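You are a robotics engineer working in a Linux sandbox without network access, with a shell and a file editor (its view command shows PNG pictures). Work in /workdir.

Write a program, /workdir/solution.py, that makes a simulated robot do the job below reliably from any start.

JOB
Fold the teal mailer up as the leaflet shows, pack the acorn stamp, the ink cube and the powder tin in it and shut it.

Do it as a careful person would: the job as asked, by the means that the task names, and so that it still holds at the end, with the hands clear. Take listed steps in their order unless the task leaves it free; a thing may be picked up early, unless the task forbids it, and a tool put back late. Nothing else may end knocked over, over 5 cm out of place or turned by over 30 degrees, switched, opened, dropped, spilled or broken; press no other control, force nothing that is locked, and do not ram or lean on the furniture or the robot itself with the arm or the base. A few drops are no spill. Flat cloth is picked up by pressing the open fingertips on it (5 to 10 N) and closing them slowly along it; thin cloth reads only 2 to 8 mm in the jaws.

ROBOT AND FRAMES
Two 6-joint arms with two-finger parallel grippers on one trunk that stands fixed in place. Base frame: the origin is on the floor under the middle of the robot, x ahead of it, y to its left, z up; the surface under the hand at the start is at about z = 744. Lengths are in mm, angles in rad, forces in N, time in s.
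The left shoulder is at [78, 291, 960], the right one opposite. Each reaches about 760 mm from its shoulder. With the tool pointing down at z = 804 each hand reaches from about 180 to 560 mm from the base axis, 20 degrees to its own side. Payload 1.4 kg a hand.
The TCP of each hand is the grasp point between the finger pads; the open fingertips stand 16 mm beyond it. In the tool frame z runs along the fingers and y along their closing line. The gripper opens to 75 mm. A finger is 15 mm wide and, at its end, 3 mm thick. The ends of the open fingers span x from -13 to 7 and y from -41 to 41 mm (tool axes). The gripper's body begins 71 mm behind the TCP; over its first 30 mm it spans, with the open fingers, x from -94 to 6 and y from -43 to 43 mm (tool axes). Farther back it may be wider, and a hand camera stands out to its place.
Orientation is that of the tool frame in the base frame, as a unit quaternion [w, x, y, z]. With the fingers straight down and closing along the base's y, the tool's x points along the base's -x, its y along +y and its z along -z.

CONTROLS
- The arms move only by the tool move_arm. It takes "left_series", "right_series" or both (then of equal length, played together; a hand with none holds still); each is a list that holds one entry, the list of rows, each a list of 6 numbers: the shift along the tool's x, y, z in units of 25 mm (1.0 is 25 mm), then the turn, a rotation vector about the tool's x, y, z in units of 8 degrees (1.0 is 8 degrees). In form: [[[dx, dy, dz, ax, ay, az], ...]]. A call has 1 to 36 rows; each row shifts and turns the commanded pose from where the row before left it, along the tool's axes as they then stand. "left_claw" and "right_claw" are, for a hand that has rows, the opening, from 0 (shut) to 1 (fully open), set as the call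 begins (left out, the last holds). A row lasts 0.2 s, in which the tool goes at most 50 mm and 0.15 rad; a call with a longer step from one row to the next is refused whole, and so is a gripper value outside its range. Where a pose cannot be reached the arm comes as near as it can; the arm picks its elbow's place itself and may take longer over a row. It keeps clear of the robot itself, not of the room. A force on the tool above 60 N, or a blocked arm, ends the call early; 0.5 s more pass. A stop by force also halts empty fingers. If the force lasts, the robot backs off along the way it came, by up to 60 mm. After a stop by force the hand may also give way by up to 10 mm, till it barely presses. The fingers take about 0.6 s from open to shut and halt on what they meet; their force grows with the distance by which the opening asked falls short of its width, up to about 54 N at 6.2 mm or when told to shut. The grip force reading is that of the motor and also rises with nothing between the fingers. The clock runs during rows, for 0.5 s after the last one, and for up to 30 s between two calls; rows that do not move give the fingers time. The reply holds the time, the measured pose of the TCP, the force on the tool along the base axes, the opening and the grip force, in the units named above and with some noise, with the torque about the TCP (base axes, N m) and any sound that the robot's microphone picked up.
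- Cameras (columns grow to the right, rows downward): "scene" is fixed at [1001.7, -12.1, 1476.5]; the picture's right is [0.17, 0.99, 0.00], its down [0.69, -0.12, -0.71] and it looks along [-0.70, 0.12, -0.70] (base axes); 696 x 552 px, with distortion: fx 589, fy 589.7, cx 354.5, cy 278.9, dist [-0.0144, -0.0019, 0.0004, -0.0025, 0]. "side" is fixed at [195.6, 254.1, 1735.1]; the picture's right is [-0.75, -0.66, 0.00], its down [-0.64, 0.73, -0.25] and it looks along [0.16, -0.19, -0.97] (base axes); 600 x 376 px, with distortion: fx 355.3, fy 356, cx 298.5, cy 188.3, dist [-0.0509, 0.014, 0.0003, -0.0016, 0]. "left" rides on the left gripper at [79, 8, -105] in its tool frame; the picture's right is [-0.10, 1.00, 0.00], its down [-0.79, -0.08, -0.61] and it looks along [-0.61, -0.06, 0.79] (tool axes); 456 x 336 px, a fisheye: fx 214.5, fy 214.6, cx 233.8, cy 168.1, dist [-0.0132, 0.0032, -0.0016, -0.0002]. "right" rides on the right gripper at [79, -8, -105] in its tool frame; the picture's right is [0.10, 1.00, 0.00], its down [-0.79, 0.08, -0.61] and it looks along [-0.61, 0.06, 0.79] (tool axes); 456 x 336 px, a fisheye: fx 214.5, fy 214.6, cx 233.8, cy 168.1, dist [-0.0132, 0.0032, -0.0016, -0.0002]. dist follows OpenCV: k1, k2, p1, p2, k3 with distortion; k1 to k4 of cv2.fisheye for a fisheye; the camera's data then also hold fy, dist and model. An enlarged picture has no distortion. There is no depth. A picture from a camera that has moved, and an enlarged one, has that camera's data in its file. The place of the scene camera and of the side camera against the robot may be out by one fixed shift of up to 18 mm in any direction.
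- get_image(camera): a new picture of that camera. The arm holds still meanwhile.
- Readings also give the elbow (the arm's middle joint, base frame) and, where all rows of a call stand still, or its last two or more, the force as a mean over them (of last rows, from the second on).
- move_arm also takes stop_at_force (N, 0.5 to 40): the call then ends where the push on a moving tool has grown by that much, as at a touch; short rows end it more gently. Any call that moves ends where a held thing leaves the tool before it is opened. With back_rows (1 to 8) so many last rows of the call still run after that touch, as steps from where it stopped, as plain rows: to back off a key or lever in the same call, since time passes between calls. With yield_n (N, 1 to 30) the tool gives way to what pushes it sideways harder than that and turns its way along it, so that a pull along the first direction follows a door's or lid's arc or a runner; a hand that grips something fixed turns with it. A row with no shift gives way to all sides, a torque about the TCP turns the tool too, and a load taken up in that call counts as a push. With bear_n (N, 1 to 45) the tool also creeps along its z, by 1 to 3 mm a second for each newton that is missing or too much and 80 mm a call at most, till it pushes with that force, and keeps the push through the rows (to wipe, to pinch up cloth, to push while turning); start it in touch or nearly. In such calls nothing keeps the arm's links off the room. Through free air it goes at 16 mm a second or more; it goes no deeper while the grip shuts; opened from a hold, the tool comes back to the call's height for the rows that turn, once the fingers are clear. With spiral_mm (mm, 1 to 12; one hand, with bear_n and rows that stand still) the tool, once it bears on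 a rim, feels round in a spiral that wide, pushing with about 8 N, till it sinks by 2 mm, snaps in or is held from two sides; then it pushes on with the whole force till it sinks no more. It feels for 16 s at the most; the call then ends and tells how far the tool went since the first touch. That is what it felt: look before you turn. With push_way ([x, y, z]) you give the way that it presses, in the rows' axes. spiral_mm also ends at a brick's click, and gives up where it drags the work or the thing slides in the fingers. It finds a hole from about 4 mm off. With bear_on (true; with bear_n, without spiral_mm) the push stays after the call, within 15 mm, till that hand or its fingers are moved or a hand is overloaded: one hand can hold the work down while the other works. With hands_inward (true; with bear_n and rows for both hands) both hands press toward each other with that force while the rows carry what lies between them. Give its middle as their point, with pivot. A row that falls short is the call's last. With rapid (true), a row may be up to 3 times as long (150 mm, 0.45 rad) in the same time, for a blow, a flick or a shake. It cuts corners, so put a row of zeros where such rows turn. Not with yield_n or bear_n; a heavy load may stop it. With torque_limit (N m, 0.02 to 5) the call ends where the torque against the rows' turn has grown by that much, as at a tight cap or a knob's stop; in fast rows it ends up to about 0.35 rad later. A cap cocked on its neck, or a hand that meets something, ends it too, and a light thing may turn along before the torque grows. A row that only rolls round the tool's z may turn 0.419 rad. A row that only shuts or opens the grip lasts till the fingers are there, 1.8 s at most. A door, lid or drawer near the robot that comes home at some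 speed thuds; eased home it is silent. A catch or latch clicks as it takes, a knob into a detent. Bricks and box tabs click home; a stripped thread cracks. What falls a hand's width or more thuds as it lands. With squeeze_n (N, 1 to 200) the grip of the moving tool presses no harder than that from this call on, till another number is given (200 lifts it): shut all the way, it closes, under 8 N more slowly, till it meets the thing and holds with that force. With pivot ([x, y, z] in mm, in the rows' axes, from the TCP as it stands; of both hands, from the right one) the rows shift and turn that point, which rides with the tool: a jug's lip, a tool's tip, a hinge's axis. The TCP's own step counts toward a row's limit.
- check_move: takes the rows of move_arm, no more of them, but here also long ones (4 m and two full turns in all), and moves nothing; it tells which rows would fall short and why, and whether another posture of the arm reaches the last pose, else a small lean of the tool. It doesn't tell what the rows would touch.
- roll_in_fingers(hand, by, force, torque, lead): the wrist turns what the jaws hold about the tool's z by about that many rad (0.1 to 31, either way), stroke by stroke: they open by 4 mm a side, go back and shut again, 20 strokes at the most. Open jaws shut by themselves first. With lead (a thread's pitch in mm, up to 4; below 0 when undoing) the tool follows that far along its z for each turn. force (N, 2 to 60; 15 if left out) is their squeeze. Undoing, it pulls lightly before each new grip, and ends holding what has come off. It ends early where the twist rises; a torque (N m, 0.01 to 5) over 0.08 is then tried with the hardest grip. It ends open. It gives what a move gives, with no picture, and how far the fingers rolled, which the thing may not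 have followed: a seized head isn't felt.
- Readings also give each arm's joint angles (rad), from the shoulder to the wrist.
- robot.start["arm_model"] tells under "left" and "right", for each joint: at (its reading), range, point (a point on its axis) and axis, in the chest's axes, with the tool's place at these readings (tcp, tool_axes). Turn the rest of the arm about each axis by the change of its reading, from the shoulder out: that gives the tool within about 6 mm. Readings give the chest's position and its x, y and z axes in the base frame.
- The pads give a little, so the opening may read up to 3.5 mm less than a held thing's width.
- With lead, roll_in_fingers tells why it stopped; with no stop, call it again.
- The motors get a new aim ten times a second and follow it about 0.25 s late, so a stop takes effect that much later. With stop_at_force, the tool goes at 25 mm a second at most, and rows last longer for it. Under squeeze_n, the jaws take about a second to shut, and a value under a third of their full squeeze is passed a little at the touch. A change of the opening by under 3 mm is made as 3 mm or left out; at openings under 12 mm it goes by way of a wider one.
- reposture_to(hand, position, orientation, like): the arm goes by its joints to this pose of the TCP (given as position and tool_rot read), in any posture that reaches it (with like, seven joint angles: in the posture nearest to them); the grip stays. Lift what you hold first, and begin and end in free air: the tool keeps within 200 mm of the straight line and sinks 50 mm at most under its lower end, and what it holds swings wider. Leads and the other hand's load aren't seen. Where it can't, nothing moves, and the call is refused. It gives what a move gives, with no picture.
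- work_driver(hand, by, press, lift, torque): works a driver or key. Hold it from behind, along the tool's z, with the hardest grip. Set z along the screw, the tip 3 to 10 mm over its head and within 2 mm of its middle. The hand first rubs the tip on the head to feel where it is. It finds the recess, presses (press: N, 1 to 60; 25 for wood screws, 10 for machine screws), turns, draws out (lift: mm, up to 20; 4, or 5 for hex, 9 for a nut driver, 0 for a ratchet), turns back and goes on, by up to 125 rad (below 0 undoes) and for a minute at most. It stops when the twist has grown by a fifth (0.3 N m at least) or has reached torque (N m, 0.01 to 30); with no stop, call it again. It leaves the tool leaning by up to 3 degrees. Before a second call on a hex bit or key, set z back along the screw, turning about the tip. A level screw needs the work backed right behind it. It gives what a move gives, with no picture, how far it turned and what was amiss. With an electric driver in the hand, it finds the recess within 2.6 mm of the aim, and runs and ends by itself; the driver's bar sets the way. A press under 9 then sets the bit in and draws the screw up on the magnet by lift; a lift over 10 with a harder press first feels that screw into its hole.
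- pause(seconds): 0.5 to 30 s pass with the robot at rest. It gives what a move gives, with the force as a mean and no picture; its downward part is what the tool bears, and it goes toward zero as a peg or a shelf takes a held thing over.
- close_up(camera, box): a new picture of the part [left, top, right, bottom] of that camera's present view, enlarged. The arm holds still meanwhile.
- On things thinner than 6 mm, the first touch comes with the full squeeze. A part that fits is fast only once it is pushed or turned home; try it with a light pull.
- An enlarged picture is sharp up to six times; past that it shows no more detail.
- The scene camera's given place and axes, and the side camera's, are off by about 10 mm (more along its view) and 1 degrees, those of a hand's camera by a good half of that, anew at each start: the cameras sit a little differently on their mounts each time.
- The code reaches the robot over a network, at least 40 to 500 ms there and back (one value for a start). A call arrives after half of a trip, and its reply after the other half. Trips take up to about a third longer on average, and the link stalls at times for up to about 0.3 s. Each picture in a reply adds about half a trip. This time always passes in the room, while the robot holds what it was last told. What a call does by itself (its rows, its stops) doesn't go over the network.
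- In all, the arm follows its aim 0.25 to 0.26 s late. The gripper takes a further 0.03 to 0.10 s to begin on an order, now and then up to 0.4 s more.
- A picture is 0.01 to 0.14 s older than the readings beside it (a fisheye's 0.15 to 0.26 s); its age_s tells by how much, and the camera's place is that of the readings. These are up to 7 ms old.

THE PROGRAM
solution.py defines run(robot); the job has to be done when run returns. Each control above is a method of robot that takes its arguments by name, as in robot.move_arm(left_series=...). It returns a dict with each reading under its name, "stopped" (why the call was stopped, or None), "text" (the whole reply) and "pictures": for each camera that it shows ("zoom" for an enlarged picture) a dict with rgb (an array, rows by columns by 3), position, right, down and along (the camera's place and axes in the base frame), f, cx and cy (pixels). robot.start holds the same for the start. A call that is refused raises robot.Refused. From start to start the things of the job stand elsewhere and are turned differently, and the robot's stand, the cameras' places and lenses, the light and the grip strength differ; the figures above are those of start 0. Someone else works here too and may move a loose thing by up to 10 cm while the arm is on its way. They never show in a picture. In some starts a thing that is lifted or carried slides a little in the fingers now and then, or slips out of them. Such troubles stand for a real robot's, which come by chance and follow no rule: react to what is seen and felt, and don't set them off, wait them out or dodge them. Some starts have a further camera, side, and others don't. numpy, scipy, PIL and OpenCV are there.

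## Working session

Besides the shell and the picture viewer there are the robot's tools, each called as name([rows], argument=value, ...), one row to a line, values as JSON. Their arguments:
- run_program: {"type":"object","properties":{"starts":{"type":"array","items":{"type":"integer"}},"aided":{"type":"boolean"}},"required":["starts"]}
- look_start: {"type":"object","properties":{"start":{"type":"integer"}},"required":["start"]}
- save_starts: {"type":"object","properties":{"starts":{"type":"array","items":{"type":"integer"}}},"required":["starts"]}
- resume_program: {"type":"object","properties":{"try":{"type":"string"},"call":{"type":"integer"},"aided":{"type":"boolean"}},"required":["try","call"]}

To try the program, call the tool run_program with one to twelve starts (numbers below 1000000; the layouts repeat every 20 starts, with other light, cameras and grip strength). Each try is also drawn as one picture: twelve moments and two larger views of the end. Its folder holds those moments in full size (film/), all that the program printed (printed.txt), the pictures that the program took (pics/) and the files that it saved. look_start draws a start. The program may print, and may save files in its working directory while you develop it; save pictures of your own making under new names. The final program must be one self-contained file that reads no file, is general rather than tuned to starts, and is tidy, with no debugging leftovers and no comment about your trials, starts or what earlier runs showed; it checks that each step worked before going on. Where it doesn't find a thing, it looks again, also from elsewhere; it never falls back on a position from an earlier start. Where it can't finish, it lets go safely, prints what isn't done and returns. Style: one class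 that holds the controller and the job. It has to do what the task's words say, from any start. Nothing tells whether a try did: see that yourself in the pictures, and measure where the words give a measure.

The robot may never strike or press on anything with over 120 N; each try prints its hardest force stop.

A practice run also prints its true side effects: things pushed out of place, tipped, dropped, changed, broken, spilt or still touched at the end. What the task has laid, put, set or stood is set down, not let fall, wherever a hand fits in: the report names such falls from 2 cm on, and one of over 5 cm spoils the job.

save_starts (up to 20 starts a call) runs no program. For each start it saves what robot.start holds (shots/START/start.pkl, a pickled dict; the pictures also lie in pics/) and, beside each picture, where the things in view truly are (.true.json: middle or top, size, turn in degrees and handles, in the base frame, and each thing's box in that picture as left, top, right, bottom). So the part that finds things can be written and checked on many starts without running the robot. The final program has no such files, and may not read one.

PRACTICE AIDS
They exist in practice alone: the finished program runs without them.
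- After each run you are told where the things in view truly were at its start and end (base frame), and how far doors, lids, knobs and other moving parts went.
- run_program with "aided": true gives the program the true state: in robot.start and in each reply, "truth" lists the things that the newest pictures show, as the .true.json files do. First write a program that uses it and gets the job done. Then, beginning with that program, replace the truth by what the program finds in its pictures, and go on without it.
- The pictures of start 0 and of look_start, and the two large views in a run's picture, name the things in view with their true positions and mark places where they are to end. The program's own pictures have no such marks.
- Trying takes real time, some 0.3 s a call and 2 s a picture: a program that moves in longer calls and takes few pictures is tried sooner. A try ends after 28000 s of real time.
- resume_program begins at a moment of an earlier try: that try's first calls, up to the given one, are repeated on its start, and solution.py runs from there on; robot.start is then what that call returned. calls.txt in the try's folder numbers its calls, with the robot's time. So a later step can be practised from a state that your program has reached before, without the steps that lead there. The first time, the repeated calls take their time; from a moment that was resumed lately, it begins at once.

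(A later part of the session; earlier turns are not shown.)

```bash
cd /workdir && sed -n 900,1344p dev/sol.py
```

```text
        self.to(LEFT, leaning(20, 10, -Y), (-150, 0, 160))
        self.hold(RIGHT, 25, -29, vec(0, 2, -38), leaning(-38, 32, X))
        self.inspect(LEFT, views=((150, 0, 160), (180, 30, 180)))
        start = self.fold('back') - 3
        behind = hinge - 151 * swung(-Y, start)[0] + vec(-7, 17, -18)
        self.to(LEFT, axes, (-107, 110, behind[2] + 65), behind + 60 * Z, behind, tip=tip, claw=.8)
        self.sweep(LEFT, axes, tip, hinge, -Y, 151, start, 80, 20, 2)

        def crank(wall, lid, press=0, push=0):
            inward, onward = swung(-Y, wall)
            return self.aim(hinge - 58 * inward - 25 * swung(-Y, lid)[0], leaning(15, lid - 90, X),
                            push * onward - press * Z, TIP + 43 * vec(-sin(15), 0, cos(15)))

        self.go(LEFT, *[crank(83, 83, 0, 4)] * 4, claw=0)
        if not 1 < self.gap(LEFT) < 5:
            raise Trouble("the lid's wing isn't between the fingers")
        self.go(LEFT, crank(100, 98, 0, 4), crank(115, 110, 0, 5), crank(130, 115, 0, 7), step=8)
        self.bear_down(LEFT, [crank(*values, 9) for values in np.linspace((140, 111, 2), (167, 90, 24), 8)])
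        self.go(LEFT, crank(150, 90, 0, 6), crank(130, 85, 0, 4), crank(110, 80, 0, 2), crank(100, 78), step=8)
        self.grip(LEFT, .6)
        self.shift(LEFT, vec(-70, 0, 30), vec(-100, -50, 30))
        self.expect({'back': 88, 'lid': -30, 'left back ear': -31, 'right back ear': -31})
        self.unhold(RIGHT, 100)

    def fold_ears(self, hand):
        """Bends the two ears of one side far in, so that they spring back to a right angle."""
        k = SIDE[hand]
        if self.aims[hand].force.any():
            self.unhold(hand)
        self.inspect(hand)
        self.to(hand, leaning(-25 * k, 0, -Y), (200 * k, -20, 110), claw=0)
        self.hold_floor(OTHER[hand])

        def push(j, angle, clear=4, axes=None):
            along, onward = vec(k * cos(angle), -j * sin(angle), 0), vec(-k * sin(angle), -j * cos(angle), 0)
            point = vec(92.4 * k, 55 * j, np.interp(angle, [-10, 105, 166], [12, 30, 24]) + 2 * (clear > 6))
            point += (37 * along if angle > 0 else 50 * along - 13 * k * X) - clear * onward
            if axes is None:
                axes = leaning(-36 * k, np.interp(angle, [50, 120], [0, 18] if j > 0 else [10, 0]), k * X)
            return self.aim(point, axes, 2 * onward)

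        low = leaning(-60 * k, 0, -Y)
        self.to(hand, low, (190 * k, 90, 60))
        self.look(hand)
        self.to(hand, low, (160 * k, 115, 20))
        self.go(hand, push(1, -40, 30, low), *[push(1, t, 7, low) for t in np.linspace(-40, 85, 10)], step=12)
        self.to(hand, low, (135 * k, 70, 24), (175 * k, 70, 60), (175 * k, 60, 80))
        self.expect({hand + ' back ear': 40, 'back': 86})
        for j, start, name in ((1, 15, 'back'), (-1, -40, 'front')):
            steep = leaning(-36 * k, 0, k * X)
            self.to(hand, steep, (165 * k, 60 * j, 70))
            self.look(hand)
            self.to(hand, steep, (152 * k, (70 - start) * j, 25))
            self.go(hand, push(j, start, 20), *[push(j, t) for t in np.linspace(start, 166, 20)], step=12)
            self.go(hand, *[push(j, t) for t in (140, 110, 80, 55)], step=15)
            self.to(hand, steep, (150 * k, 10 * j, 40), (160 * k, 0, 70))
            self.expect({f'{hand} {name} ear': 85, name: 80})

    def square_walls(self):
        """Nudges the front and back walls upright, so that the side walls pass over the ears."""
        axes = leaning(36, 0, -X)
        self.to(LEFT, axes, (-170, -60, 45), (-130, -90, 45), (-75, -90, 42))
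        self.to(LEFT, axes, (-75, -52, 42), step=12)
        self.to(LEFT, axes, (-75, -80, 42), (-150, -80, 60), (-200, 0, 80))
        self.expect({'front': 89})
        axes = leaning(68, 0, -Y)
        self.to(LEFT, axes, (-190, 80, 60))
        self.look(LEFT)
        self.to(LEFT, axes, (-150, 88, 28), (-78, 88, 28))
        self.to(LEFT, axes, (-78, 50, 28), step=12)
        self.to(LEFT, axes, (-78, 80, 28), (-150, 85, 28), (-190, 60, 80))
        self.expect({'back': 88})

    # ---- Side walls

    def raise_side(self, hand):
        """Lifts the inner wall, pinches it, and sets the creases above and below the outer wall."""
        k = SIDE[hand]
        way, hinge = -k * X, vec(154 * k, -6, 0)
        if self.aims[hand].force.any():
            self.unhold(hand)
        self.to(hand, leaning(0, 0, -Y), (230 * k, -6, 90))
        self.hold_floor(OTHER[hand])
        for tilt, push in ((3, 7), (7, 7), (0, 6), (5, 10)):
            if self.lever_up(hand, hinge, way, 64, 56, -Y, tilt, push, 1.6):
                break
        else:
            raise Trouble("the side's edge doesn't come up")
        axes = leaning(-25 * k, 12, -Y)
        follow = partial(self.sweep, hand, axes, pad(axes, way, .6), hinge, way)
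        follow(82, 56, 20, 15, claw=.6)
        follow(64, 24, 62, 22, 1.6)

        def wall(outer, inner, push=0):
            inward = swung(way, outer)[0]
            point = vec(95.7 * k, -8, 0) - 58.3 * inward - 42 * swung(way, inner)[0]
            return self.aim(point, leaning(k * (inner - 90), 15, -Y), push * inward)

        self.go(hand, *[wall(3, 65)] * 4, claw=0)
        if not 1 < self.gap(hand) < 5:
            raise Trouble("the inner wall isn't between the fingers")
        self.go(hand, wall(3, 70, 6), wall(3, 90, 8), wall(3, 112, 8), step=10)
        self.go(hand, wall(30, 112, 3), wall(55, 112), wall(80, 112), step=10)
        self.go(hand, wall(40, 90), step=10)
        self.grip(hand, .5)
        self.shift(hand, vec(0, -10, 40))

    def crease_side(self, hand):
        """Bends the wall's top and its foot further, so that the side stands like a tent."""
        k = SIDE[hand]

        def at(x, z, inward=0, down=0):
            return self.aim((k * x, -8, z), leaning(-10 * k, 20, -Y), vec(-k * inward, 0, -down))

        self.go(hand, at(200, 100), at(190, 60), claw=0)
        self.go(hand, at(150, 58, 2), at(135, 55, 4, 3), at(128, 40, 4, 6), at(130, 25, 5, 8), at(132, 16, 7, 9), step=8)
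        self.go(hand, at(130, 30), at(130, 60), at(160, 75), step=8)
        axes = leaning(-45 * k, 20, -Y)
        self.to(hand, axes, (190 * k, -8, 60), (180 * k, -8, 12))
        follow = partial(self.sweep, hand, axes, TIP, vec(95.7 * k, -8, 0), -k * X, 60)
        follow(20, 92, 14, 2)
        follow(92, 35, 14)
        self.to(hand, axes, (190 * k, -8, 30))

    def roll_side(self, hand):
        """Gathers the tent between the fingers, squeezes its foot and strokes it down till its tabs click."""
        k, clicks = SIDE[hand], self.clicks
        axes = leaning(-45 * k, 22, -Y)
        self.to(hand, axes, (230 * k, -10, 120), (215 * k, -10, 28), tip=pad(axes, -k * X, .75), claw=.75)
        for tilt, claw, x, z in ((45, .75, 128, 28), (40, .72, 113, 37), (35, .7, 98, 40), (20, .65, 98, 35),
                                 (10, .56, 98, 30), (3, .42, 98, 28), (0, .34, 98, 22), (0, .38, 98, 14)):
            axes = leaning(-tilt * k, 15, -Y)
            self.to(hand, axes, (x * k, -5, z), tip=pad(axes, -k * X, claw), step=8, claw=claw)
        for z in (15, 30, 15, 30):
            if self.claw[hand] < .3:
                self.to(hand, axes, (92.4 * k, -5, z))
            self.to(hand, axes, *[(92.4 * k, -5, z)] * 3, claw=0)
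            self.grip(hand, 0, squeeze_n=10)
            self.go(hand, self.aim((92.4 * k, -5, 5), axes, -22 * Z), step=5)
            self.to(hand, axes, (92.4 * k, -5, 8), claw=.18, squeeze_n=200)
            if self.clicks > clicks:
                break
        self.to(hand, axes, (92.4 * k, -5, 12), claw=.35)
        self.to(hand, axes, (92.4 * k, -15, 80), (200 * k, -15, 100))
        if self.clicks == clicks:
            raise Trouble("the tabs didn't click")
        self.expect({hand + ' outer': 90, hand + ' top': 88, hand + ' inner': 92, 'front': 90, 'back': 89,
                     hand + ' front ear': 90, hand + ' back ear': 90}, 0)

    # ---- Packing

    def find_block(self, camera, name, xs, ys, ground):
        """Finds the stamp or the ink cube as what its warm silhouettes at top and foot have in common.

        The cube is the one with the white label.
        """
        red, _, blue = np.moveaxis(np.log(camera['smooth'] + 4), 2, 0)
        size, coloured = BLOCKS[name]
        warmths = [sample(red - blue, project(camera, grid(xs, ys, ground + size[2] - down))) for down in (0, coloured)]
        for level in (.18, .27, .4, .55):
            shapes = [(warmth > level).astype('u1') for warmth in warmths]
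            for shape in shapes:
                for contour in cv2.findContours(shape, cv2.RETR_LIST, cv2.CHAIN_APPROX_SIMPLE)[0]:
                    if max(cv2.minAreaRect(contour)[1]) < 70:
                        cv2.fillConvexPoly(shape, cv2.convexHull(contour), 1)
            count, parts = cv2.connectedComponents((distance(distance(~np.all(shapes, 0)) > 6) <= 6).astype('u1'))
            for part in (parts == number for number in range(1, count)):
                middle, sides, angle = cv2.minAreaRect(np.argwhere(part))
                misfit = abs(np.sort(sides)[::-1] - size[:2]).sum() + 60 * max(0, 1 - part.sum() / (np.prod(sides) + 1))
                palest, warmest = np.nanpercentile(warmths[0][part], (15, 85))
                if (palest < min(.25, warmest / 4)) == (name == CUBE) and warmest > .45:
                    yield Thing(1.1 - misfit / 30, vec(xs[0] + middle[0], ys[0] + middle[1], ground), angle, sides)

    def find_tin(self, camera, xs, ys, ground):
        """Finds the tin by its round top, which is lighter and creamier than what is round it."""
        red, _, blue = np.moveaxis(np.log(sample(camera['smooth'], project(camera, grid(xs, ys, ground + 18))) + 4), 2, 0)
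        cream = cv2.blur(np.nan_to_num(red - blue), (5, 5))
        pale = cv2.blur((abs(cream - .2) < .2).astype('f4'), (27, 27)) > .75
        light = red + 2.5 * cream.clip(0, .2)
        for radius in (17.5, 19, 20.5, 22):
            inside, outside = (np.array([np.roll(light, (round(r * cos(t)), round(r * sin(t))), (0, 1))
                                         for t in range(0, 360, 15)]) for r in (radius - 3, radius + 3))
            score = cv2.blur(pale * np.sort(np.nan_to_num(inside - outside), 0)[2:12].mean(0), (3, 3))
            i, j = np.unravel_index(score.argmax(), score.shape)
            yield Thing(score[i, j], vec(xs[i], ys[j], ground), None, (44, 44))

    def find_thing(self, camera, name, around, reach):
        """The best match for a thing within `reach` of a point, or None."""
        xs, ys = (np.arange(-reach, reach + 1.) + value for value in around[:2])
        ground = self.frame()[0][2] + 5
        found = self.find_tin(camera, xs, ys, ground) if name == TIN else self.find_block(camera, name, xs, ys, ground)
        return max((thing for thing in found if thing.match > .2), key=lambda thing: thing.match, default=None)

    def spot(self, names):
        """Looks over the table for these things, from as many places as it takes."""
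        found = {}
        for x, y, lean in ((430, -200, -5), (500, -250, 22), (340, -130, -15), (500, -80, 25), (360, -330, -12)):
            self.go(RIGHT, Aim(vec(x, y, self.frame()[0][2] + 150), leaning(lean, 0, -X), TIP, ZERO), claw=1)
            camera = self.develop(self.picture(RIGHT))
            for name in names:
                thing = self.find_thing(camera, name, (x + 10, y), 260)
                if thing and (name not in found or thing.match > found[name].match):
                    found[name] = thing
            if all(name in found and found[name].match > .6 for name in names):
                break
        self.things.update(found)
        for name in set(names) - set(found):
            raise Trouble(f"the {name} isn't in view")

    def strain(self, hand, aim):
        """By how many mm and degrees the hand would miss an aim, and how near it would come to the mailer."""
        before = self.posture[hand], self.wound[hand]
        self.posture[hand] = self.arms[hand]['at']
        self.solve(hand, aim)
        q, (self.posture[hand], self.wound[hand]) = self.posture[hand], before
        tcp, axes = self.corrected(hand, *self.chain(hand, q))
        turns, shifts = (part[RIM_PANEL] for part in self.panel_frames(self.folds))
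        gaps = np.linalg.norm(np.einsum('nij,nj->ni', turns, RIM) + shifts - self.balls(hand, q)[0][:, None], axis=2)
        return (np.linalg.norm(tcp + axes @ aim.tip - aim.point) + np.degrees(np.linalg.norm(rotvec(axes @ aim.axes.T)))
                + max(0, (BULK[:, 4:] + 35 - gaps).max()))

    def best_grasp(self, name, lean):
        """How to take a thing across two opposite sides at about this lean: the aim, the lean and the width."""
        thing, grasps = self.things[name], []
        outward = thing.foot - self.arms[RIGHT]['point'][0]
        easy = np.degrees(np.arctan2(outward[1], outward[0]))
        ways = easy + vec(0, 35, -35, 70, -70) if thing.angle is None else thing.angle + vec(0, 90, 180, 270)
        for number, way in enumerate(ways):
            ahead, width = vec(cos(way), sin(way), 0), thing.sides[1 - number % 2]
            tips = thing.foot + np.outer((-1, 1), np.cross(Z, ahead)) * (width / 2 + 12)
            crowding = sum(max(0, 30 - np.linalg.norm(tip - other.foot))
                           for tip in tips for other in self.things.values() if other is not thing)
            for tilt in lean + vec(0, 8, -10, 16, -20) if cos(way - easy) > -.2 else ():
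                aim = Aim(thing.foot + 2 * ahead + (7 * sin(tilt) - 1) * Z,
                          facing(ahead * sin(tilt) - Z * cos(tilt), -ahead), TIP, ZERO)
                cost = self.strain(RIGHT, aim) + crowding + abs(tilt - lean) / 4 - 3 * cos(way - easy)
                grasps.append((cost, aim, tilt, width))
        return min(grasps, key=lambda grasp: grasp[0])[1:]

    def pick(self, name, lean):
        """Takes a thing up, once a look from just above shows it where it was thought to be. Gives the lean."""
        for _ in range(5):
            thought, aim = self.things[name], self.best_grasp(name, lean)[0]
            self.go(RIGHT, aim._replace(point=aim.point + 52 * Z), claw=1)
            seen = self.find_thing(self.develop(self.picture(RIGHT)), name, thought.foot, 150)
            if seen is None:
                self.spot([name])
                continue
            self.things[name] = seen
            if np.linalg.norm(seen.foot - thought.foot) < 15:
                break
        aim, lean, width = self.best_grasp(name, lean)
        self.go(RIGHT, aim._replace(point=aim.point + 40 * Z), claw=min(1, (width + 20) / 75))
        self.go(RIGHT, aim, step=10)
        self.grip(RIGHT, 0, squeeze_n=18)
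        if abs(self.gap(RIGHT) - width + 2) > 10:
            raise Trouble(f"the {name} isn't between the fingers")
        self.shift(RIGHT, 42 * Z, step=15)
        return lean

    def pack(self, name):
        """Sets a thing down in the box: the cube in the middle, the farther of the others on the left."""
        if name not in self.things:
            self.spot([name])
        x = self.slots[name]
        lean = self.pick(name, 26 - x / 10)
        del self.things[name]
        axes, width = leaning(-np.clip(lean, 15, 37 - x / 5), 0, X), self.gap(RIGHT)
        self.to(RIGHT, axes, (175, -10, 50), (140, 0, 78), (x + 10, 0, 78), step=20)
        if width < 12 or self.gap(RIGHT) < 12:
            raise Trouble(f'the {name} slipped out')
        if not self.look(RIGHT, search=True):
            self.inspect(RIGHT)
        self.to(RIGHT, axes, (x, 1, 76))
        self.to(RIGHT, axes, (x, 1, 25), (x, 1, 12), (x, 1, 5), step=12)
        if self.gap(RIGHT) < 12:
            raise Trouble(f'the {name} slipped out')
        self.grip(RIGHT, (self.gap(RIGHT) + 7) / 75, squeeze_n=200)
        self.to(RIGHT, axes, (x + 5, 1, 85), step=15)
        self.to(RIGHT, axes, (175, -10, 100))

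    def ready_box(self):
        """Draws the box toward the things, as far as there is room, and finds them."""
        self.unhold(LEFT)
        self.park(LEFT)
        self.inspect(RIGHT)
        goal = self.best_place(RIM.clip((-98, -56, 0), (98, 195, 0)) * (1.5, 1, 1), vec(382, 110, -84), vec(15, 40, 8))
        if np.linalg.norm((goal - self.place()) / (15, 35, 8)) > 1:
            self.take_wall()
            self.haul([RIGHT], goal)
            self.leave_wall()
        self.spot(THINGS)
        near, far = sorted((STAMP, TIN), key=lambda name: np.linalg.norm(self.things[name].foot - self.arms[RIGHT]['point'][0]))
        self.slots = {far: -48, CUBE: -1, near: 46}

    # ---- The lid

    def take_wall(self):
        """Pinches the right side wall with the right hand."""
        axes = leaning(0, 28, -Y)
        self.to(RIGHT, axes, (92.4, -45, 100), claw=.5)
        self.look(RIGHT)
        self.to(RIGHT, axes, (92.4, -12, 28), claw=.3)
        self.grip(RIGHT, 0)
        if not 6 < self.gap(RIGHT) < 13:
            raise Trouble("the side wall isn't between the fingers")

    def leave_wall(self):
        self.shift(RIGHT, ZERO, step=12)
        self.grip(RIGHT, .3)
        self.shift(RIGHT, vec(0, -40, 62), vec(100, -33, 72))

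    def on_lid(self, opening, x, up, inward):
        """A point `up` from the lid's hinge and `inward` of its face, with the lid open by so many degrees."""
        down, outward = swung(Y, opening)
        return vec(x, 54, 58) - up * down - inward * outward

    def lid_pinch(self, *force):
        return self.aim(self.on_lid(90, -68, 66, 0), leaning(20, 0, X), vec(*force))

    def lid_clamp(self, opening, claw=0, x=54, inward=0, force=ZERO):
        axes = facing(swung(Y, opening)[0] * cos(75) - X * sin(75), X)
        return self.aim(self.on_lid(opening, x, 55, inward - 37.5 * claw), axes, force)

    def raise_lid(self):
        """Hooks the lid by its left wing, brings it upright and pinches it."""
        self.inspect(RIGHT)
        self.take_wall()
        self.go(RIGHT, self.aims[RIGHT]._replace(force=-25 * Z), step=8)
        self.inspect(LEFT)
        axes, start = leaning(20, 0, X), 180 - self.fold('back') - self.fold('lid')

        def hook(opening, x, behind=0, push=0):
            return self.aim(self.on_lid(opening, x, 90, 0) + vec(0, behind, -20), axes,
                            -push * swung(Y, opening)[1], pad(axes, -Y, .8))

        self.to(LEFT, axes, (-200, 20, 130), claw=.8)
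        self.go(LEFT, hook(start, -165, 28), hook(start, -102, 28))
        self.go(LEFT, *[hook(opening, -102, 0, 2) for opening in np.linspace(start - 5, 90, 4)], step=10)
        self.go(LEFT, hook(90, -68, 0, 2), step=10)
        self.go(LEFT, *[self.lid_pinch(0, -2, 0)] * 4, claw=0)
        if not 1 < self.gap(LEFT) < 5:
            raise Trouble("the lid isn't between the fingers")
        self.go(LEFT, self.lid_pinch(0, -2, -22), step=8)
        self.expect({'lid': 0})
        self.leave_wall()

    def fold_right_wing(self):
        """Sweeps the wing round and clamps it flat on the lid; that hand then holds the lid."""
        def sweep(angle, claw, ahead=8, radius=31, push=6):
            return self.lid_clamp(90, claw, 84.4 + radius * cos(angle) - ahead * sin(angle),
                                  radius * sin(angle) + ahead * cos(angle), -push * vec(sin(angle), cos(angle), 0))

        self.go(RIGHT, sweep(0, .8, -20, 100, 0), claw=.8)
        self.look(RIGHT)
        self.go(RIGHT, sweep(0, .8, -20, 34, 0))
        for angle, claw in ((0, .8), (20, .8), (45, .8), (70, .8), (90, .8), (120, .8), (145, .6)):
            self.move({RIGHT: [sweep(angle, claw)], LEFT: [self.lid_pinch(2 * sin(angle), 3 * cos(angle) - 2.5, -22)]},
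                      10, {RIGHT: claw})
        for claw in (.3, 0, 0):
            self.go(RIGHT, self.lid_clamp(90, claw, inward=30 * claw), claw=claw)
        if not 4 < self.gap(RIGHT) < 14:
            raise Trouble("the wing isn't clamped on the lid")
        self.move({RIGHT: [self.lid_clamp(90, force=vec(0, -4, -18))], LEFT: [self.lid_pinch(0, 0, 0)]}, 10)
        self.expect({'right wing': 175})
        self.grip(LEFT, .5)
        self.shift(LEFT, vec(-107, 0, 16))

    def fold_left_wing(self):
        """Pushes the wing in, and lowers the lid till the side wall keeps it there."""
        def push(opening, angle, ahead=5, radius=36):
            down, outward = swung(Y, opening)
            along, onward = -X * cos(angle) - outward * sin(angle), X * sin(angle) - outward * cos(angle)
            return self.aim(self.on_lid(opening, -84.4, 58, 0) + radius * along + ahead * onward,
                            facing(down + X, -X), 6 * onward * (ahead > 0))

        self.go(LEFT, push(90, 0, -25, 100), claw=0)
        self.look(LEFT)
        self.go(LEFT, push(90, 0, -25))
        self.go(LEFT, *[push(90, angle) for angle in np.linspace(15, 95, 7)], step=10)
        for opening, press in ((75, 14), (62, 10), (50, 8)):
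            force = -2 * swung(Y, opening)[1] - press * Z
            self.move({LEFT: [push(opening, 95)], RIGHT: [self.lid_clamp(opening, force=force)]}, 10)
        self.expect({'lid': 38, 'left wing': 85})
        self.shift(LEFT, vec(-54, 15, 15))
        self.to(LEFT, leaning(20, 0, -X), (-140, -5, 130), (-140, -5, 200))

    def tuck_in(self):
        """Bends the tuck flap down with one finger, and lowers the lid by that corner till the flap is inside."""
        def bend(angle, lean=0, behind=3, push=5):
            axes, (back, outward) = leaning(20, lean, -X), swung(Y, 52 - angle)
            return self.aim(self.on_lid(52, -25, 105, 0) - 40 * back + behind * outward, axes, -push * outward,
                            pad(axes, Y, 1))

        def corner(opening, lean):
            return self.aim(self.on_lid(opening, -25, 105, 0) + 32 * vec(0, sin(lean), -cos(lean)),
                            leaning(20, lean, -X), -4 * Z)

        self.look(LEFT)
        self.go(LEFT, bend(0, -10, 25, 0), claw=1)
        for angle in (20, 45, 70, 95):
            force = 4 * cos(angle) * swung(Y, 50)[1] - 6 * Z
            self.move({LEFT: [bend(angle)], RIGHT: [self.lid_clamp(50, force=force)]}, 10)
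        for claw, lean in ((.8, 6), (.7, 10), (.6, 12)):
            self.go(LEFT, corner(52, lean), claw=claw, step=8)
        self.go(RIGHT, self.lid_clamp(52))
        self.grip(RIGHT, .3)
        self.go(RIGHT, self.lid_clamp(52, x=135), step=12)
        self.go(RIGHT, self.lid_clamp(70, x=195))
        for opening, lean in ((42, 21), (34, 28), (28, 32), (23, 34)):
            self.go(LEFT, corner(opening, lean), step=8)

    def press_lid(self):
        axes = leaning(-50, 8, X)
        self.to(RIGHT, axes, (150, -20, 115), (60, -20, 110), claw=0)
        self.to(RIGHT, axes, (60, -20, 90), step=10)
        self.shift(LEFT, vec(0, -5, 14), step=5, claw=.66)
        self.shift(LEFT, vec(-20, -24, 48), vec(-130, -20, 70))
        self.go(RIGHT, self.aim((60, -25, 66), axes), self.aim((60, -25, 64), axes, -12 * Z), step=6)
        self.unhold(RIGHT, 40)
        self.to(RIGHT, leaning(-20, 8, X), (0, -40, 95))
        self.go(RIGHT, self.aim((0, -42, 64), leaning(-20, 8, X)), self.aim((0, -42, 61), leaning(-20, 8, X), -15 * Z), step=6)
        self.unhold(RIGHT)

    def steps(self):
        yield 'find the mailer', self.find_mailer
        yield 'lay the mailer out', self.lay_out
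        yield 'raise the front wall', self.raise_front
        yield 'raise the back wall', self.raise_back
        yield 'crease the front wall', self.crease_front
        for hand in (RIGHT, LEFT):
            yield f'fold the {hand} ears', partial(self.fold_ears, hand)
        yield 'square the walls', self.square_walls
        for hand in HANDS:
            yield f'raise the {hand} side', partial(self.raise_side, hand)
            yield f'crease the {hand} side', partial(self.crease_side, hand)
            yield f'roll the {hand} side', partial(self.roll_side, hand)
        yield 'find the things', self.ready_box
        for name in THINGS:
            yield f'pack the {name}', partial(self.pack, name)
        yield 'raise the lid', self.raise_lid
        yield 'fold the right wing', self.fold_right_wing
        yield 'fold the left wing', self.fold_left_wing
        yield 'tuck the flap in', self.tuck_in
        yield 'press the lid shut', self.press_lid
```

```bash
cd /workdir && cat dev/s dev/o && (time dev/s > /tmp/sim.log 2>&1); grep -E "^==|FAILED|OK to|STOP|Error" /tmp/sim.log | tr '\n' ';' | cut -c1-1500; tail -3 /tmp/sim.log
```

```text
#!/bin/bash
cd /workdir/dev; OMP_NUM_THREADS=1 python sim.py "$@" 2>&1 | cut -c1-${W:-170}
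#!/bin/bash
# o RUN FROMSTAGE [TOSTAGE]: only lines with changes/looks
sed -n "/^== $2 /,/^== ${3:-99} /p" /workdir/runs/$1*/out.txt | grep -v '| *$' | sed 's/ e [-0-9 ]* F/ F/' | cut -c1-${W:-130}
== 0 find the mailer, from call 0;== 1 lay the mailer out, from call 2;== 2 raise the front wall, from call 3;== 3 raise the back wall, from call 30;== 4 crease the front wall, from call 53;== 5 fold the right ears, from call 72;== 6 fold the left ears, from call 94;== 7 square the walls, from call 116;== 8 raise the left side, from call 124;== 9 crease the left side, from call 140;== 10 roll the left side, from call 148;== 11 raise the right side, from call 164;== 12 crease the right side, from call 185;== 13 roll the right side, from call 193;== 14 find the things, from call 209;== 15 pack the acorn stamp, from call 215;== 16 pack the ink cube, from call 227;== 17 pack the powder tin, from call 239;== 18 raise the lid, from call 251;== 19 fold the right wing, from call 267;== 20 fold the left wing, from call 283;== 21 tuck the flap in, from call 292;== 22 press the lid shut, from call 309;OK to 22 call 321 clock 553.1;
   fw=81 bw=91 l=90 tf=89 llw=87 lfe=90 lbe=90 low=90 lwt=82 liw=98 rlw=89 rfe=90 rbe=90 row=90 rwt=82 riw=98 X=380 Y=131 Z=737 yaw=-83 Ax=47 Az=11 Iz=10 Px=-47 Py=2 Pz=1
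OK to 22 call 321 clock 553.1
real 87
real	1m27.116s
user	1m25.166s
sys	0m1.825s
```

run_program(starts=[46,42,51], aided=true)

```text
start 46: the program ran to its end; ended at 157 s after 84 calls; force stops 0; side effects: so mailer right back ear is still touched; picture: runs/067_start46/film.png
truly, at the start (base frame, mm): teal mailer middle [382.0, 157.0, 745.0], turned -80.0 degrees; acorn stamp middle [527.0, -157.0, 762.0], turned 38.0 degrees; teal mailer inside top [386.0, 157.0, 746.0], turned -80.0 degrees; ink cube middle [573.0, -222.0, 761.0], turned 24.0 degrees; powder tin middle [609.0, -293.0, 760.0], turned 42.0 degrees; teal mailer front wall middle [301.0, 143.0, 745.0], turned to 0.0 degrees (shut 90.0, open 0.0); teal mailer right front ear middle [321.0, 29.0, 745.0], turned to -0.0 degrees (shut 90.0, open 0.0); teal mailer right outer wall middle [403.0, 33.0, 745.0], turned to -0.0 degrees (shut 90.0, open 0.0); teal mailer left front ear middle [282.0, 258.0, 745.0], turned to -0.0 degrees (shut 90.0, open 0.0); teal mailer right wall top middle [408.0, 1.0, 745.0], turned to 0.0 degrees (shut 90.0, open 0.0); teal mailer right inner wall middle [414.0, -30.0, 745.0], turned to 0.0 degrees (shut 90.0, open 0.0); teal mailer left outer wall middle [362.0, 280.0, 745.0], turned to -0.0 degrees (shut 90.0, open 0.0); teal mailer back wall middle [464.0, 170.0, 745.0], turned to -0.0 degrees (shut 90.0, open 0.0); teal mailer right back ear middle [482.0, 56.0, 745.0], turned to 0.0 degrees (shut 90.0, open 0.0); teal mailer left wall top middle [356.0, 312.0, 745.0], turned to 0.0 degrees (shut 90.0, open 0.0); teal mailer left inner wall middle [351.0, 343.0, 745.0], turned to 0.0 degrees (shut 90.0, open 0.0)
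truly, at the end (base frame, mm): teal mailer middle [418.0, 142.0, 745.0], turned -96.0 degrees; acorn stamp middle [506.0, -172.0, 762.0], turned 42.0 degrees; teal mailer inside top [422.0, 142.0, 747.0], turned -96.0 degrees; ink cube middle [572.0, -222.0, 761.0], turned 24.0 degrees; powder tin middle [608.0, -293.0, 760.0], turned 42.0 degrees; teal mailer right back ear middle [487.0, 18.0, 745.0], turned to -0.1 degrees (shut 90.0, open 0.0); teal mailer right wall top middle [401.0, -14.0, 745.0], turned to -0.0 degrees (shut 90.0, open 0.0); teal mailer right outer wall middle [405.0, 18.0, 745.0], turned to 0.4 degrees (shut 90.0, open 0.0); teal mailer right inner wall middle [398.0, -46.0, 746.0], turned to -0.1 degrees (shut 90.0, open 0.0); teal mailer front wall middle [336.0, 151.0, 745.0], turned to 0.1 degrees (shut 90.0, open 0.0); teal mailer right front ear middle [325.0, 36.0, 745.0], turned to 0.5 degrees (shut 90.0, open 0.0); teal mailer right lid wing middle [571.0, 20.0, 745.0], turned to 0.3 degrees (shut 90.0, open 0.0); teal mailer back wall middle [501.0, 134.0, 745.0], turned to 0.2 degrees (shut 90.0, open 0.0); teal mailer lid middle [582.0, 125.0, 745.0], turned to -0.2 degrees (shut 90.0, open 0.0); teal mailer left front ear middle [349.0, 266.0, 745.0], turned to -0.0 degrees (shut 90.0, open 0.0); teal mailer left outer wall middle [431.0, 267.0, 745.0], turned to -0.0 degrees (shut 90.0, open 0.0)
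truly, parts that move: teal mailer front wall turns from 90 (shut) to 0 (open) degrees: 0 at the start, 0 to 5.2 on the way, 0.1 at the end; teal mailer right front ear turns from 90 (shut) to 0 (open) degrees: -0 at the start, -0 to 0.5 on the way, 0.5 at the end; teal mailer right outer wall turns from 90 (shut) to 0 (open) degrees: -0 at the start, -0 to 1 on the way, 0.4 at the end; teal mailer left front ear turns from 90 (shut) to 0 (open) degrees: -0 at the start, -0.1 to -0 on the way, -0 at the end; teal mailer right wall top turns from 90 (shut) to 0 (open) degrees: 0 at the start, 0 to 0.1 on the way, -0 at the end; teal mailer right inner wall turns from 90 (shut) to 0 (open) degrees: 0 at the start, -0.1 to 0 on the way, -0.1 at the end; teal mailer left outer wall turns from 90 (shut) to 0 (open) degrees: -0 at the start, -0 to -0 on the way, -0 at the end; teal mailer back wall turns from 90 (shut) to 0 (open) degrees: -0 at the start, -0 to 14.4 on the way, 0.2 at the end
 812#83 L 25 -114 56 e 0 0 0 F -3 -1 0 g53 | fw=0 bw=0 X=418 Z=745 tilt=0
FAILED 2 raise the front wall the front edge doesn't come up

start 42: the program ran to its end; ended at 236 s after 129 calls; force stops 0; side effects: so mailer is still touched; so mailer left dust is still touched; picture: runs/067_start42/film.png
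truly, at the start (base frame, mm): teal mailer middle [409.0, 196.0, 751.0], turned -127.0 degrees; acorn stamp middle [424.0, -181.0, 768.0], turned -108.0 degrees; teal mailer inside top [412.0, 193.0, 752.0], turned -127.0 degrees; ink cube middle [357.0, -155.0, 767.0], turned -122.0 degrees; powder tin middle [294.0, -119.0, 766.0], turned -104.0 degrees; stamp set parts board middle [358.0, -152.0, 753.0], turned -114.0 degrees; teal mailer right inner wall middle [294.0, 45.0, 751.0], turned to 0.0 degrees (shut 90.0, open 0.0); teal mailer right front ear middle [273.0, 153.0, 751.0], turned to -0.0 degrees (shut 90.0, open 0.0); teal mailer right wall top middle [313.0, 71.0, 751.0], turned to 0.0 degrees (shut 90.0, open 0.0); teal mailer right outer wall middle [333.0, 96.0, 751.0], turned to -0.0 degrees (shut 90.0, open 0.0); teal mailer right back ear middle [403.0, 54.0, 751.0], turned to 0.0 degrees (shut 90.0, open 0.0); teal mailer right lid wing middle [475.0, 11.0, 751.0], turned to 0.0 degrees (shut 90.0, open 0.0); teal mailer front wall middle [343.0, 246.0, 751.0], turned to 0.0 degrees (shut 90.0, open 0.0); teal mailer back wall middle [475.0, 145.0, 751.0], turned to -0.0 degrees (shut 90.0, open 0.0); teal mailer lid middle [539.0, 95.0, 751.0], turned to -0.0 degrees (shut 90.0, open 0.0); teal mailer left front ear middle [414.0, 337.0, 751.0], turned to -0.0 degrees (shut 90.0, open 0.0)
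truly, at the end (base frame, mm): teal mailer middle [388.0, 159.0, 752.0], turned -82.0 degrees; acorn stamp middle [424.0, -181.0, 768.0], turned -108.0 degrees; teal mailer inside top [392.0, 160.0, 754.0], turned -82.0 degrees; ink cube middle [357.0, -155.0, 767.0], turned -122.0 degrees; powder tin middle [294.0, -119.0, 766.0], turned -104.0 degrees; teal mailer left lid wing middle [369.0, 264.0, 823.0], turned to -4.2 degrees (shut 90.0, open 0.0); teal mailer front wall middle [314.0, 149.0, 772.0], turned to 43.8 degrees (shut 90.0, open 0.0); teal mailer lid middle [383.0, 160.0, 824.0], turned to -65.2 degrees (shut 90.0, open 0.0); teal mailer back wall middle [414.0, 163.0, 762.0], turned to 160.3 degrees (shut 90.0, open 0.0); teal mailer left back ear middle [410.0, 262.0, 782.0], turned to -76.1 degrees (shut 90.0, open 0.0); teal mailer right front ear middle [331.0, 34.0, 774.0], turned to 0.0 degrees (shut 90.0, open 0.0); teal mailer left outer wall middle [371.0, 283.0, 751.0], turned to 1.1 degrees (shut 90.0, open 0.0); teal mailer right lid wing middle [397.0, 55.0, 827.0], turned to 0.2 degrees (shut 90.0, open 0.0); teal mailer left front ear middle [299.0, 264.0, 770.0], turned to 0.0 degrees (shut 90.0, open 0.0); teal mailer right back ear middle [437.0, 68.0, 785.0], turned to -76.1 degrees (shut 90.0, open 0.0); teal mailer right outer wall middle [405.0, 35.0, 755.0], turned to -0.0 degrees (shut 90.0, open 0.0)
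truly, parts that move: teal mailer right inner wall turns from 90 (shut) to 0 (open) degrees: 0 at the start, 0 to 0 on the way, 0 at the end; teal mailer right front ear turns from 90 (shut) to 0 (open) degrees: -0 at the start, -0 to -0 on the way, 0 at the end; teal mailer right wall top turns from 90 (shut) to 0 (open) degrees: 0 at the start, 0 to 0.1 on the way, 0.1 at the end; teal mailer right outer wall turns from 90 (shut) to 0 (open) degrees: -0 at the start, -0 to 4.1 on the way, -0 at the end; teal mailer right back ear turns from 90 (shut) to 0 (open) degrees: 0 at the start, -78.2 to 0 on the way, -76.1 at the end; teal mailer right lid wing turns from 90 (shut) to 0 (open) degrees: 0 at the start, 0 to 0.2 on the way, 0.2 at the end; teal mailer front wall turns from 90 (shut) to 0 (open) degrees: 0 at the start, 0 to 88.6 on the way, 43.8 at the end; teal mailer back wall turns from 90 (shut) to 0 (open) degrees: -0 at the start, -0 to 161.2 on the way, 160.3 at the end
 828#128 L -100 1 43 e 0 4 1 F 0 -1 15 g2 | rbe=-76 fw=44 l=-65 lbe=-76 llw=-4 X=388 Y=159 yaw=-82
FAILED 3 raise the back wall stopped in row 3 (right hand): the arm was blocked; the commanded pose is now the measured one

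start 51: the program ran to its end; ended at 149 s after 96 calls; force stops 0; side effects: so mailer right back ear is still touched; picture: runs/067_start51/film.png
truly, at the start (base frame, mm): teal mailer middle [501.0, 138.0, 737.0], turned -60.0 degrees; acorn stamp middle [486.0, -150.0, 754.0], turned -37.0 degrees; teal mailer inside top [505.0, 140.0, 739.0], turned -60.0 degrees; ink cube middle [439.0, -206.0, 753.0], turned -51.0 degrees; powder tin middle [383.0, -255.0, 753.0], turned -33.0 degrees; stamp set parts board middle [436.0, -204.0, 740.0], turned -43.0 degrees; teal mailer left front ear middle [373.0, 199.0, 737.0], turned to -0.0 degrees (shut 90.0, open 0.0); teal mailer front wall middle [429.0, 97.0, 737.0], turned to 0.0 degrees (shut 90.0, open 0.0); teal mailer left outer wall middle [440.0, 247.0, 737.0], turned to -0.0 degrees (shut 90.0, open 0.0); teal mailer right front ear middle [488.0, -3.0, 737.0], turned to -0.0 degrees (shut 90.0, open 0.0); teal mailer left wall top middle [424.0, 275.0, 737.0], turned to 0.0 degrees (shut 90.0, open 0.0); teal mailer left inner wall middle [408.0, 303.0, 737.0], turned to 0.0 degrees (shut 90.0, open 0.0); teal mailer right inner wall middle [595.0, -26.0, 737.0], turned to 0.0 degrees (shut 90.0, open 0.0); teal mailer right wall top middle [579.0, 1.0, 737.0], turned to 0.0 degrees (shut 90.0, open 0.0); teal mailer left back ear middle [515.0, 279.0, 737.0], turned to 0.0 degrees (shut 90.0, open 0.0); teal mailer right outer wall middle [563.0, 29.0, 737.0], turned to -0.0 degrees (shut 90.0, open 0.0)
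truly, at the end (base frame, mm): teal mailer middle [491.0, 182.0, 740.0], turned -107.0 degrees; acorn stamp middle [486.0, -150.0, 754.0], turned -37.0 degrees; teal mailer inside top [495.0, 181.0, 741.0], turned -107.0 degrees; ink cube middle [439.0, -206.0, 753.0], turned -51.0 degrees; powder tin middle [383.0, -255.0, 753.0], turned -33.0 degrees; teal mailer right back ear middle [534.0, 47.0, 737.0], turned to -0.1 degrees (shut 90.0, open 0.0); teal mailer right outer wall middle [454.0, 62.0, 740.0], turned to 0.5 degrees (shut 90.0, open 0.0); teal mailer right wall top middle [444.0, 31.0, 740.0], turned to 0.0 degrees (shut 90.0, open 0.0); teal mailer right inner wall middle [435.0, 1.0, 740.0], turned to 0.0 degrees (shut 90.0, open 0.0); teal mailer right front ear middle [379.0, 95.0, 743.0], turned to 0.0 degrees (shut 90.0, open 0.0); teal mailer front wall middle [412.0, 206.0, 744.0], turned to 0.8 degrees (shut 90.0, open 0.0); teal mailer right lid wing middle [617.0, 32.0, 737.0], turned to 0.1 degrees (shut 90.0, open 0.0); teal mailer back wall middle [570.0, 157.0, 737.0], turned to 2.6 degrees (shut 90.0, open 0.0); teal mailer lid middle [648.0, 133.0, 737.0], turned to -0.1 degrees (shut 90.0, open 0.0); teal mailer left front ear middle [447.0, 317.0, 744.0], turned to 0.0 degrees (shut 90.0, open 0.0); teal mailer tuck flap middle [722.0, 110.0, 737.0], turned to -0.0 degrees (shut 90.0, open 0.0)
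truly, parts that move: teal mailer left front ear turns from 90 (shut) to 0 (open) degrees: -0 at the start, -0 to -0 on the way, 0 at the end; teal mailer front wall turns from 90 (shut) to 0 (open) degrees: 0 at the start, 0 to 5.3 on the way, 0.8 at the end; teal mailer left outer wall turns from 90 (shut) to 0 (open) degrees: -0 at the start, -0 to -0 on the way, -0 at the end; teal mailer right front ear turns from 90 (shut) to 0 (open) degrees: -0 at the start, -0 to -0 on the way, 0 at the end; teal mailer left wall top turns from 90 (shut) to 0 (open) degrees: 0 at the start, 0 to 0.1 on the way, 0.1 at the end; teal mailer left inner wall turns from 90 (shut) to 0 (open) degrees: 0 at the start, 0 to 0 on the way, -0 at the end; teal mailer right inner wall turns from 90 (shut) to 0 (open) degrees: 0 at the start, 0 to 0 on the way, 0 at the end; teal mailer right wall top turns from 90 (shut) to 0 (open) degrees: 0 at the start, 0 to 0 on the way, 0 at the end
 812#95 L 26 -113 56 e 0 1 -1 F 2 3 -1 g52 | fw=1 bw=3 X=491 Z=740 tilt=2
FAILED 2 raise the front wall the front edge doesn't come up
```

```bash
cd /workdir && W=150 dev/o 067_start46 1 | head -90
```

```text
== 1 lay the mailer out, from call 28
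   place 378 152 -82 -> 380 130 -84 room [23.6]
 731#45 L -109 1 2 F -2 1 6 g0 R 141 -5 1 e -5 1 -1 F -3 2 10 g0 | X=384 Y=142
 739#46 L -104 1 2 F -4 -3 10 g0 R 146 -7 1 e -5 2 -1 F -3 3 10 g0 | Y=137
 739#47 L -100 2 2 F -3 -4 8 g0 R 149 -9 1 e -6 3 -1 F -3 3 9 g0 | Y=134 yaw=-82
 739#48 L -95 6 1 F -3 -2 9 g0 R 154 -12 1 e -6 4 -1 F -4 3 10 g0 | Y=129
 768#50 L -124 -1 71 F 0 0 -2 g0 R 125 0 70 e 0 0 -2 F -1 1 -2 g0 | X=386 Y=131
 771 look12 L 0.97  d 5 -5 0 0 tip -5 -5 0
   X=386 Y=131 Z=745 yaw=-83
== 2 raise the front wall, from call 54
 839 look13 R 0.97  d 1 -2 0 0 tip -4 -2 1
 801 look14 L 0.95  d -3 3 0 0 tip 3 4 0
 803#63 L 26 -105 0 F -1 -4 0 g53 | X=393 Y=134 yaw=-86
 808#64 L 25 -96 45 F 0 -4 -2 g53 | fw=5 bw=14 X=397 Z=759 tilt=14
 812#65 L 24 -114 51 F 0 1 0 g53 | fw=0 bw=0 X=395 Z=745 tilt=0
 801 look15 L 0.84  d 5 2 0 -3 tip 7 -4 0
 808#70 L 27 -95 46 F -1 -4 -3 g53 | fw=5 bw=14 X=402 Y=137 Z=758 yaw=-89 tilt=14
 812#71 L 26 -115 51 F -1 0 -1 g53 | fw=0 bw=0 Z=745 tilt=0
 801 look16 L 0.68  d 5 1 0 -1 tip 3 -4 0
 803#75 L 27 -101 0 F 0 -3 4 g53 | X=409 Y=140 yaw=-93
 808#76 L 28 -94 44 F -1 -4 -1 g53 | fw=5 bw=14 X=412 Z=759 tilt=14
 812#77 L 27 -116 50 F 2 2 -1 g53 | fw=0 bw=0 X=410 Z=745 tilt=0
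 801 look17 L 0.37 BAD d 0 0 0 0 tip 0 0 0
 803#81 L 26 -96 1 F -2 -7 0 g53 | X=416 Y=142 yaw=-95
 808#82 L 26 -87 46 F -2 -6 -2 g53 | fw=5 bw=14 X=420 Z=759 tilt=14
 812#83 L 25 -114 56 F -3 -1 0 g53 | fw=0 bw=0 X=418 Z=745 tilt=0
FAILED 2 raise the front wall the front edge doesn't come up
```

```bash
cd /workdir && W=150 dev/o 067_start51 1 | head -90; echo; W=150 dev/o 067_start42 2 | head -90
```

```text
== 1 lay the mailer out, from call 28
   place 502 145 -60 -> 455 170 -88 room [20.]
 731#45 L -154 27 1 F -1 -2 8 g0 R 32 -142 5 e 14 14 3 F 3 4 8 g0 | X=470 Y=157 yaw=-78
 739#46 L -155 29 1 F -1 -2 6 g0 R 18 -152 5 e 12 15 3 F 4 3 12 g0 | X=464 Y=159 yaw=-81
 739#47 L -155 31 1 F -1 -3 8 g0 R 4 -164 5 e 8 16 3 F 2 5 6 g0 | X=457 yaw=-85
 739#48 L -155 34 1 F -1 -4 6 g0 R -7 -181 3 e 4 12 1 F 1 2 8 g0 | X=453 Y=161 yaw=-88
 768#50 L -125 1 71 F -1 0 -1 g0 R 114 -81 71 e -1 2 -1 F -2 1 -2 g0 | X=460 yaw=-85
 771 look12 L 0.98  d 7 -4 0 3 tip -5 0 0
 739#58 L -126 -82 1 F 2 1 9 g0 R 101 -100 4 e 10 18 2 F 1 5 11 g0 | X=454 Y=167 yaw=-88
 739#59 L -136 -83 1 F 2 -2 9 g0 R 89 -116 4 e 8 18 2 F 2 4 10 g0 | X=446 Y=171 yaw=-91
 771 look13 L 0.98  d -6 5 0 -2 tip 5 2 0
   X=447 Y=171 Z=737 yaw=-90
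== 2 raise the front wall, from call 65
 839 look14 R 0.96  d -1 1 0 0 tip 2 2 0
 801 look15 L 0.95  d 0 2 0 0 tip 3 0 0
 803#74 L 26 -107 0 F 0 -4 -1 g53 | X=452 Y=173 yaw=-92
 808#75 L 26 -98 45 F -4 -8 -2 g53 | fw=5 row=3 bw=14 X=455 Z=751 tilt=14
 808#76 L 36 10 147 F -2 -3 -1 g52 | fw=0 row=0 bw=2 Z=739 tilt=2
 801 look16 L 0.81  d 3 0 0 -1 tip 2 -2 0
 803#81 L 27 -103 0 F 0 -4 -1 g53 | X=460 Y=176 yaw=-95
 808#82 L 27 -93 47 F -2 -5 -2 g53 | fw=3 row=3 bw=18 X=464 Z=754 tilt=18
 812#83 L 27 -114 53 F 1 1 -1 g52 | fw=1 row=1 bw=2 X=461 Z=739 tilt=2
 801 look17 L 0.69  d 4 2 0 -2 tip 5 -3 0
 803#87 L 28 -103 1 F 2 -3 5 g53 | bw=0 X=464 Z=737 yaw=-97 tilt=0
 808#88 L 35 -74 44 F 1 1 -2 g52 | bw=3 X=467 Y=178 Z=740 tilt=3
 801 look18 L 0.66  d 5 0 0 -2 tip 5 -4 0
 803#93 L 27 -92 1 F 0 -3 -1 g53 | X=488 Y=181 yaw=-106
 808#94 L 27 -82 46 F -2 -4 1 g53 | fw=3 bw=17 X=493 Z=753 tilt=17
 812#95 L 26 -113 56 F 2 3 -1 g52 | fw=1 bw=3 X=491 Z=740 tilt=2
FAILED 2 raise the front wall the front edge doesn't come up

== 2 raise the front wall, from call 76
 839 look15 R 0.97  d 2 2 0 0 tip 3 -4 1
 801 look16 L 0.96  d 2 -1 0 0 tip -1 -3 -1
 803#85 L 30 -106 -1 F -3 -7 1 g53 | X=390
 808#86 L 27 -99 45 F -1 -6 -2 g53 | row=2 fw=5 bw=14 X=393 Z=764 tilt=14
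 808#87 L 23 -18 151 F -4 -9 5 g53 | row=4 rbe=-2 fw=7 bw=60 X=421 Z=799 yaw=-95 tilt=60
 812#88 L 23 -24 158 F 2 4 1 g53 | rbe=0 fw=0 bw=19 X=396 Y=162 Z=768 tilt=19
 851 look17 L 0.87  d 0 1 0 -1 tip 2 0 -1
 854#93 L 28 -1 134 F -2 -4 0 g53 | rbe=-3 fw=5 bw=66 X=426 Y=160 Z=801 tilt=66
 860#94 L 29 5 131 F 1 1 0 g2 | fw=11
 863#95 L 30 -30 100 F 3 2 3 g2 | rbe=0 fw=43 bw=39 X=405 Z=785 tilt=39
 865#98 R 313 36 138 F 0 -4 -1 g0 | row=2
 866#99 L 28 -53 32 F 2 3 -1 g2 | fw=89 bw=28 X=391 Y=166 Z=752 tilt=1
   place 388 163 -93 -> 380 160 -84 room [24.8]
 731#100 L 40 -51 33 F -2 -2 0 g2 | fw=87 X=389 Y=162 yaw=-86
 739#101 L 39 -54 32 F 0 2 0 g2 | X=386
 739#102 L 38 -56 31 F 0 2 1 g2 | X=383 Y=164
 739#103 L 39 -60 31 F 2 2 -1 g2 | X=380
 740#104 L 40 -55 33 F -2 -2 2 g2 | X=383 Y=161
 869#105 L 31 -69 28 F 0 0 1 g2 | fw=60 X=381
 872 look18 R 0.93  d -2 6 0 -1 tip 7 6 0 b=23(27)
 873#108 L 38 -67 28 F 0 1 0 g37 | fw=57
   fw=57 bw=27 X=381 Y=162 Z=751 yaw=-86
== 3 raise the back wall, from call 110
 901 look19 R 0.97  d 1 -1 -1 0 tip -1 -1 1
 901#115 R 38 -40 -14 F -3 -1 36 g0 | fw=50
 902 look20 L 0.97  d -2 -3 0 1 tip -3 4 0
 905#118 L -107 211 43 F -1 5 0 g60 | bw=20
 906#119 L -101 81 126 F -1 4 2 g60 | bw=75 l=8 llw=3
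 913#120 L -100 61 85 F -1 1 3 g2 | bw=84 l=0 llw=-1
 916#121 L -102 7 64 F -5 5 4 g2 | bw=127 l=-10 yaw=-84
 828#122 L -104 -1 57 F 0 2 9 g2 | rbe=-4 bw=137 l=-23 lbe=-4
 828#123 L -104 -5 53 F 1 2 13 g2 | rbe=-13 bw=142 l=-31 lbe=-13
 828#124 L -105 -7 49 F 2 2 16 g2 | rbe=-23 bw=145 l=-38 lbe=-23
 828#125 L -105 -9 45 F 3 2 18 g2 | rbe=-38 bw=150 l=-45 lbe=-38
 828#126 L -106 -9 39 F 3 3 13 g2 | rbe=-74 bw=160 l=-59 lbe=-74
 828#127 L -106 -10 36 F 0 1 19 g2 | rbe=-78 l=-63 lbe=-78
  STOP 128 stopped in row 3 (right hand): the arm was blocked; the commanded pose is now the measured one
 828#128 L -100 1 43 F 0 -1 15 g2 | rbe=-76 fw=44 l=-65 lbe=-76 llw=-4 X=388 Y=159 yaw=-82
FAILED 3 raise the back wall stopped in row 3 (right hand): the arm was blocked; the commanded pose is now the measured one
```

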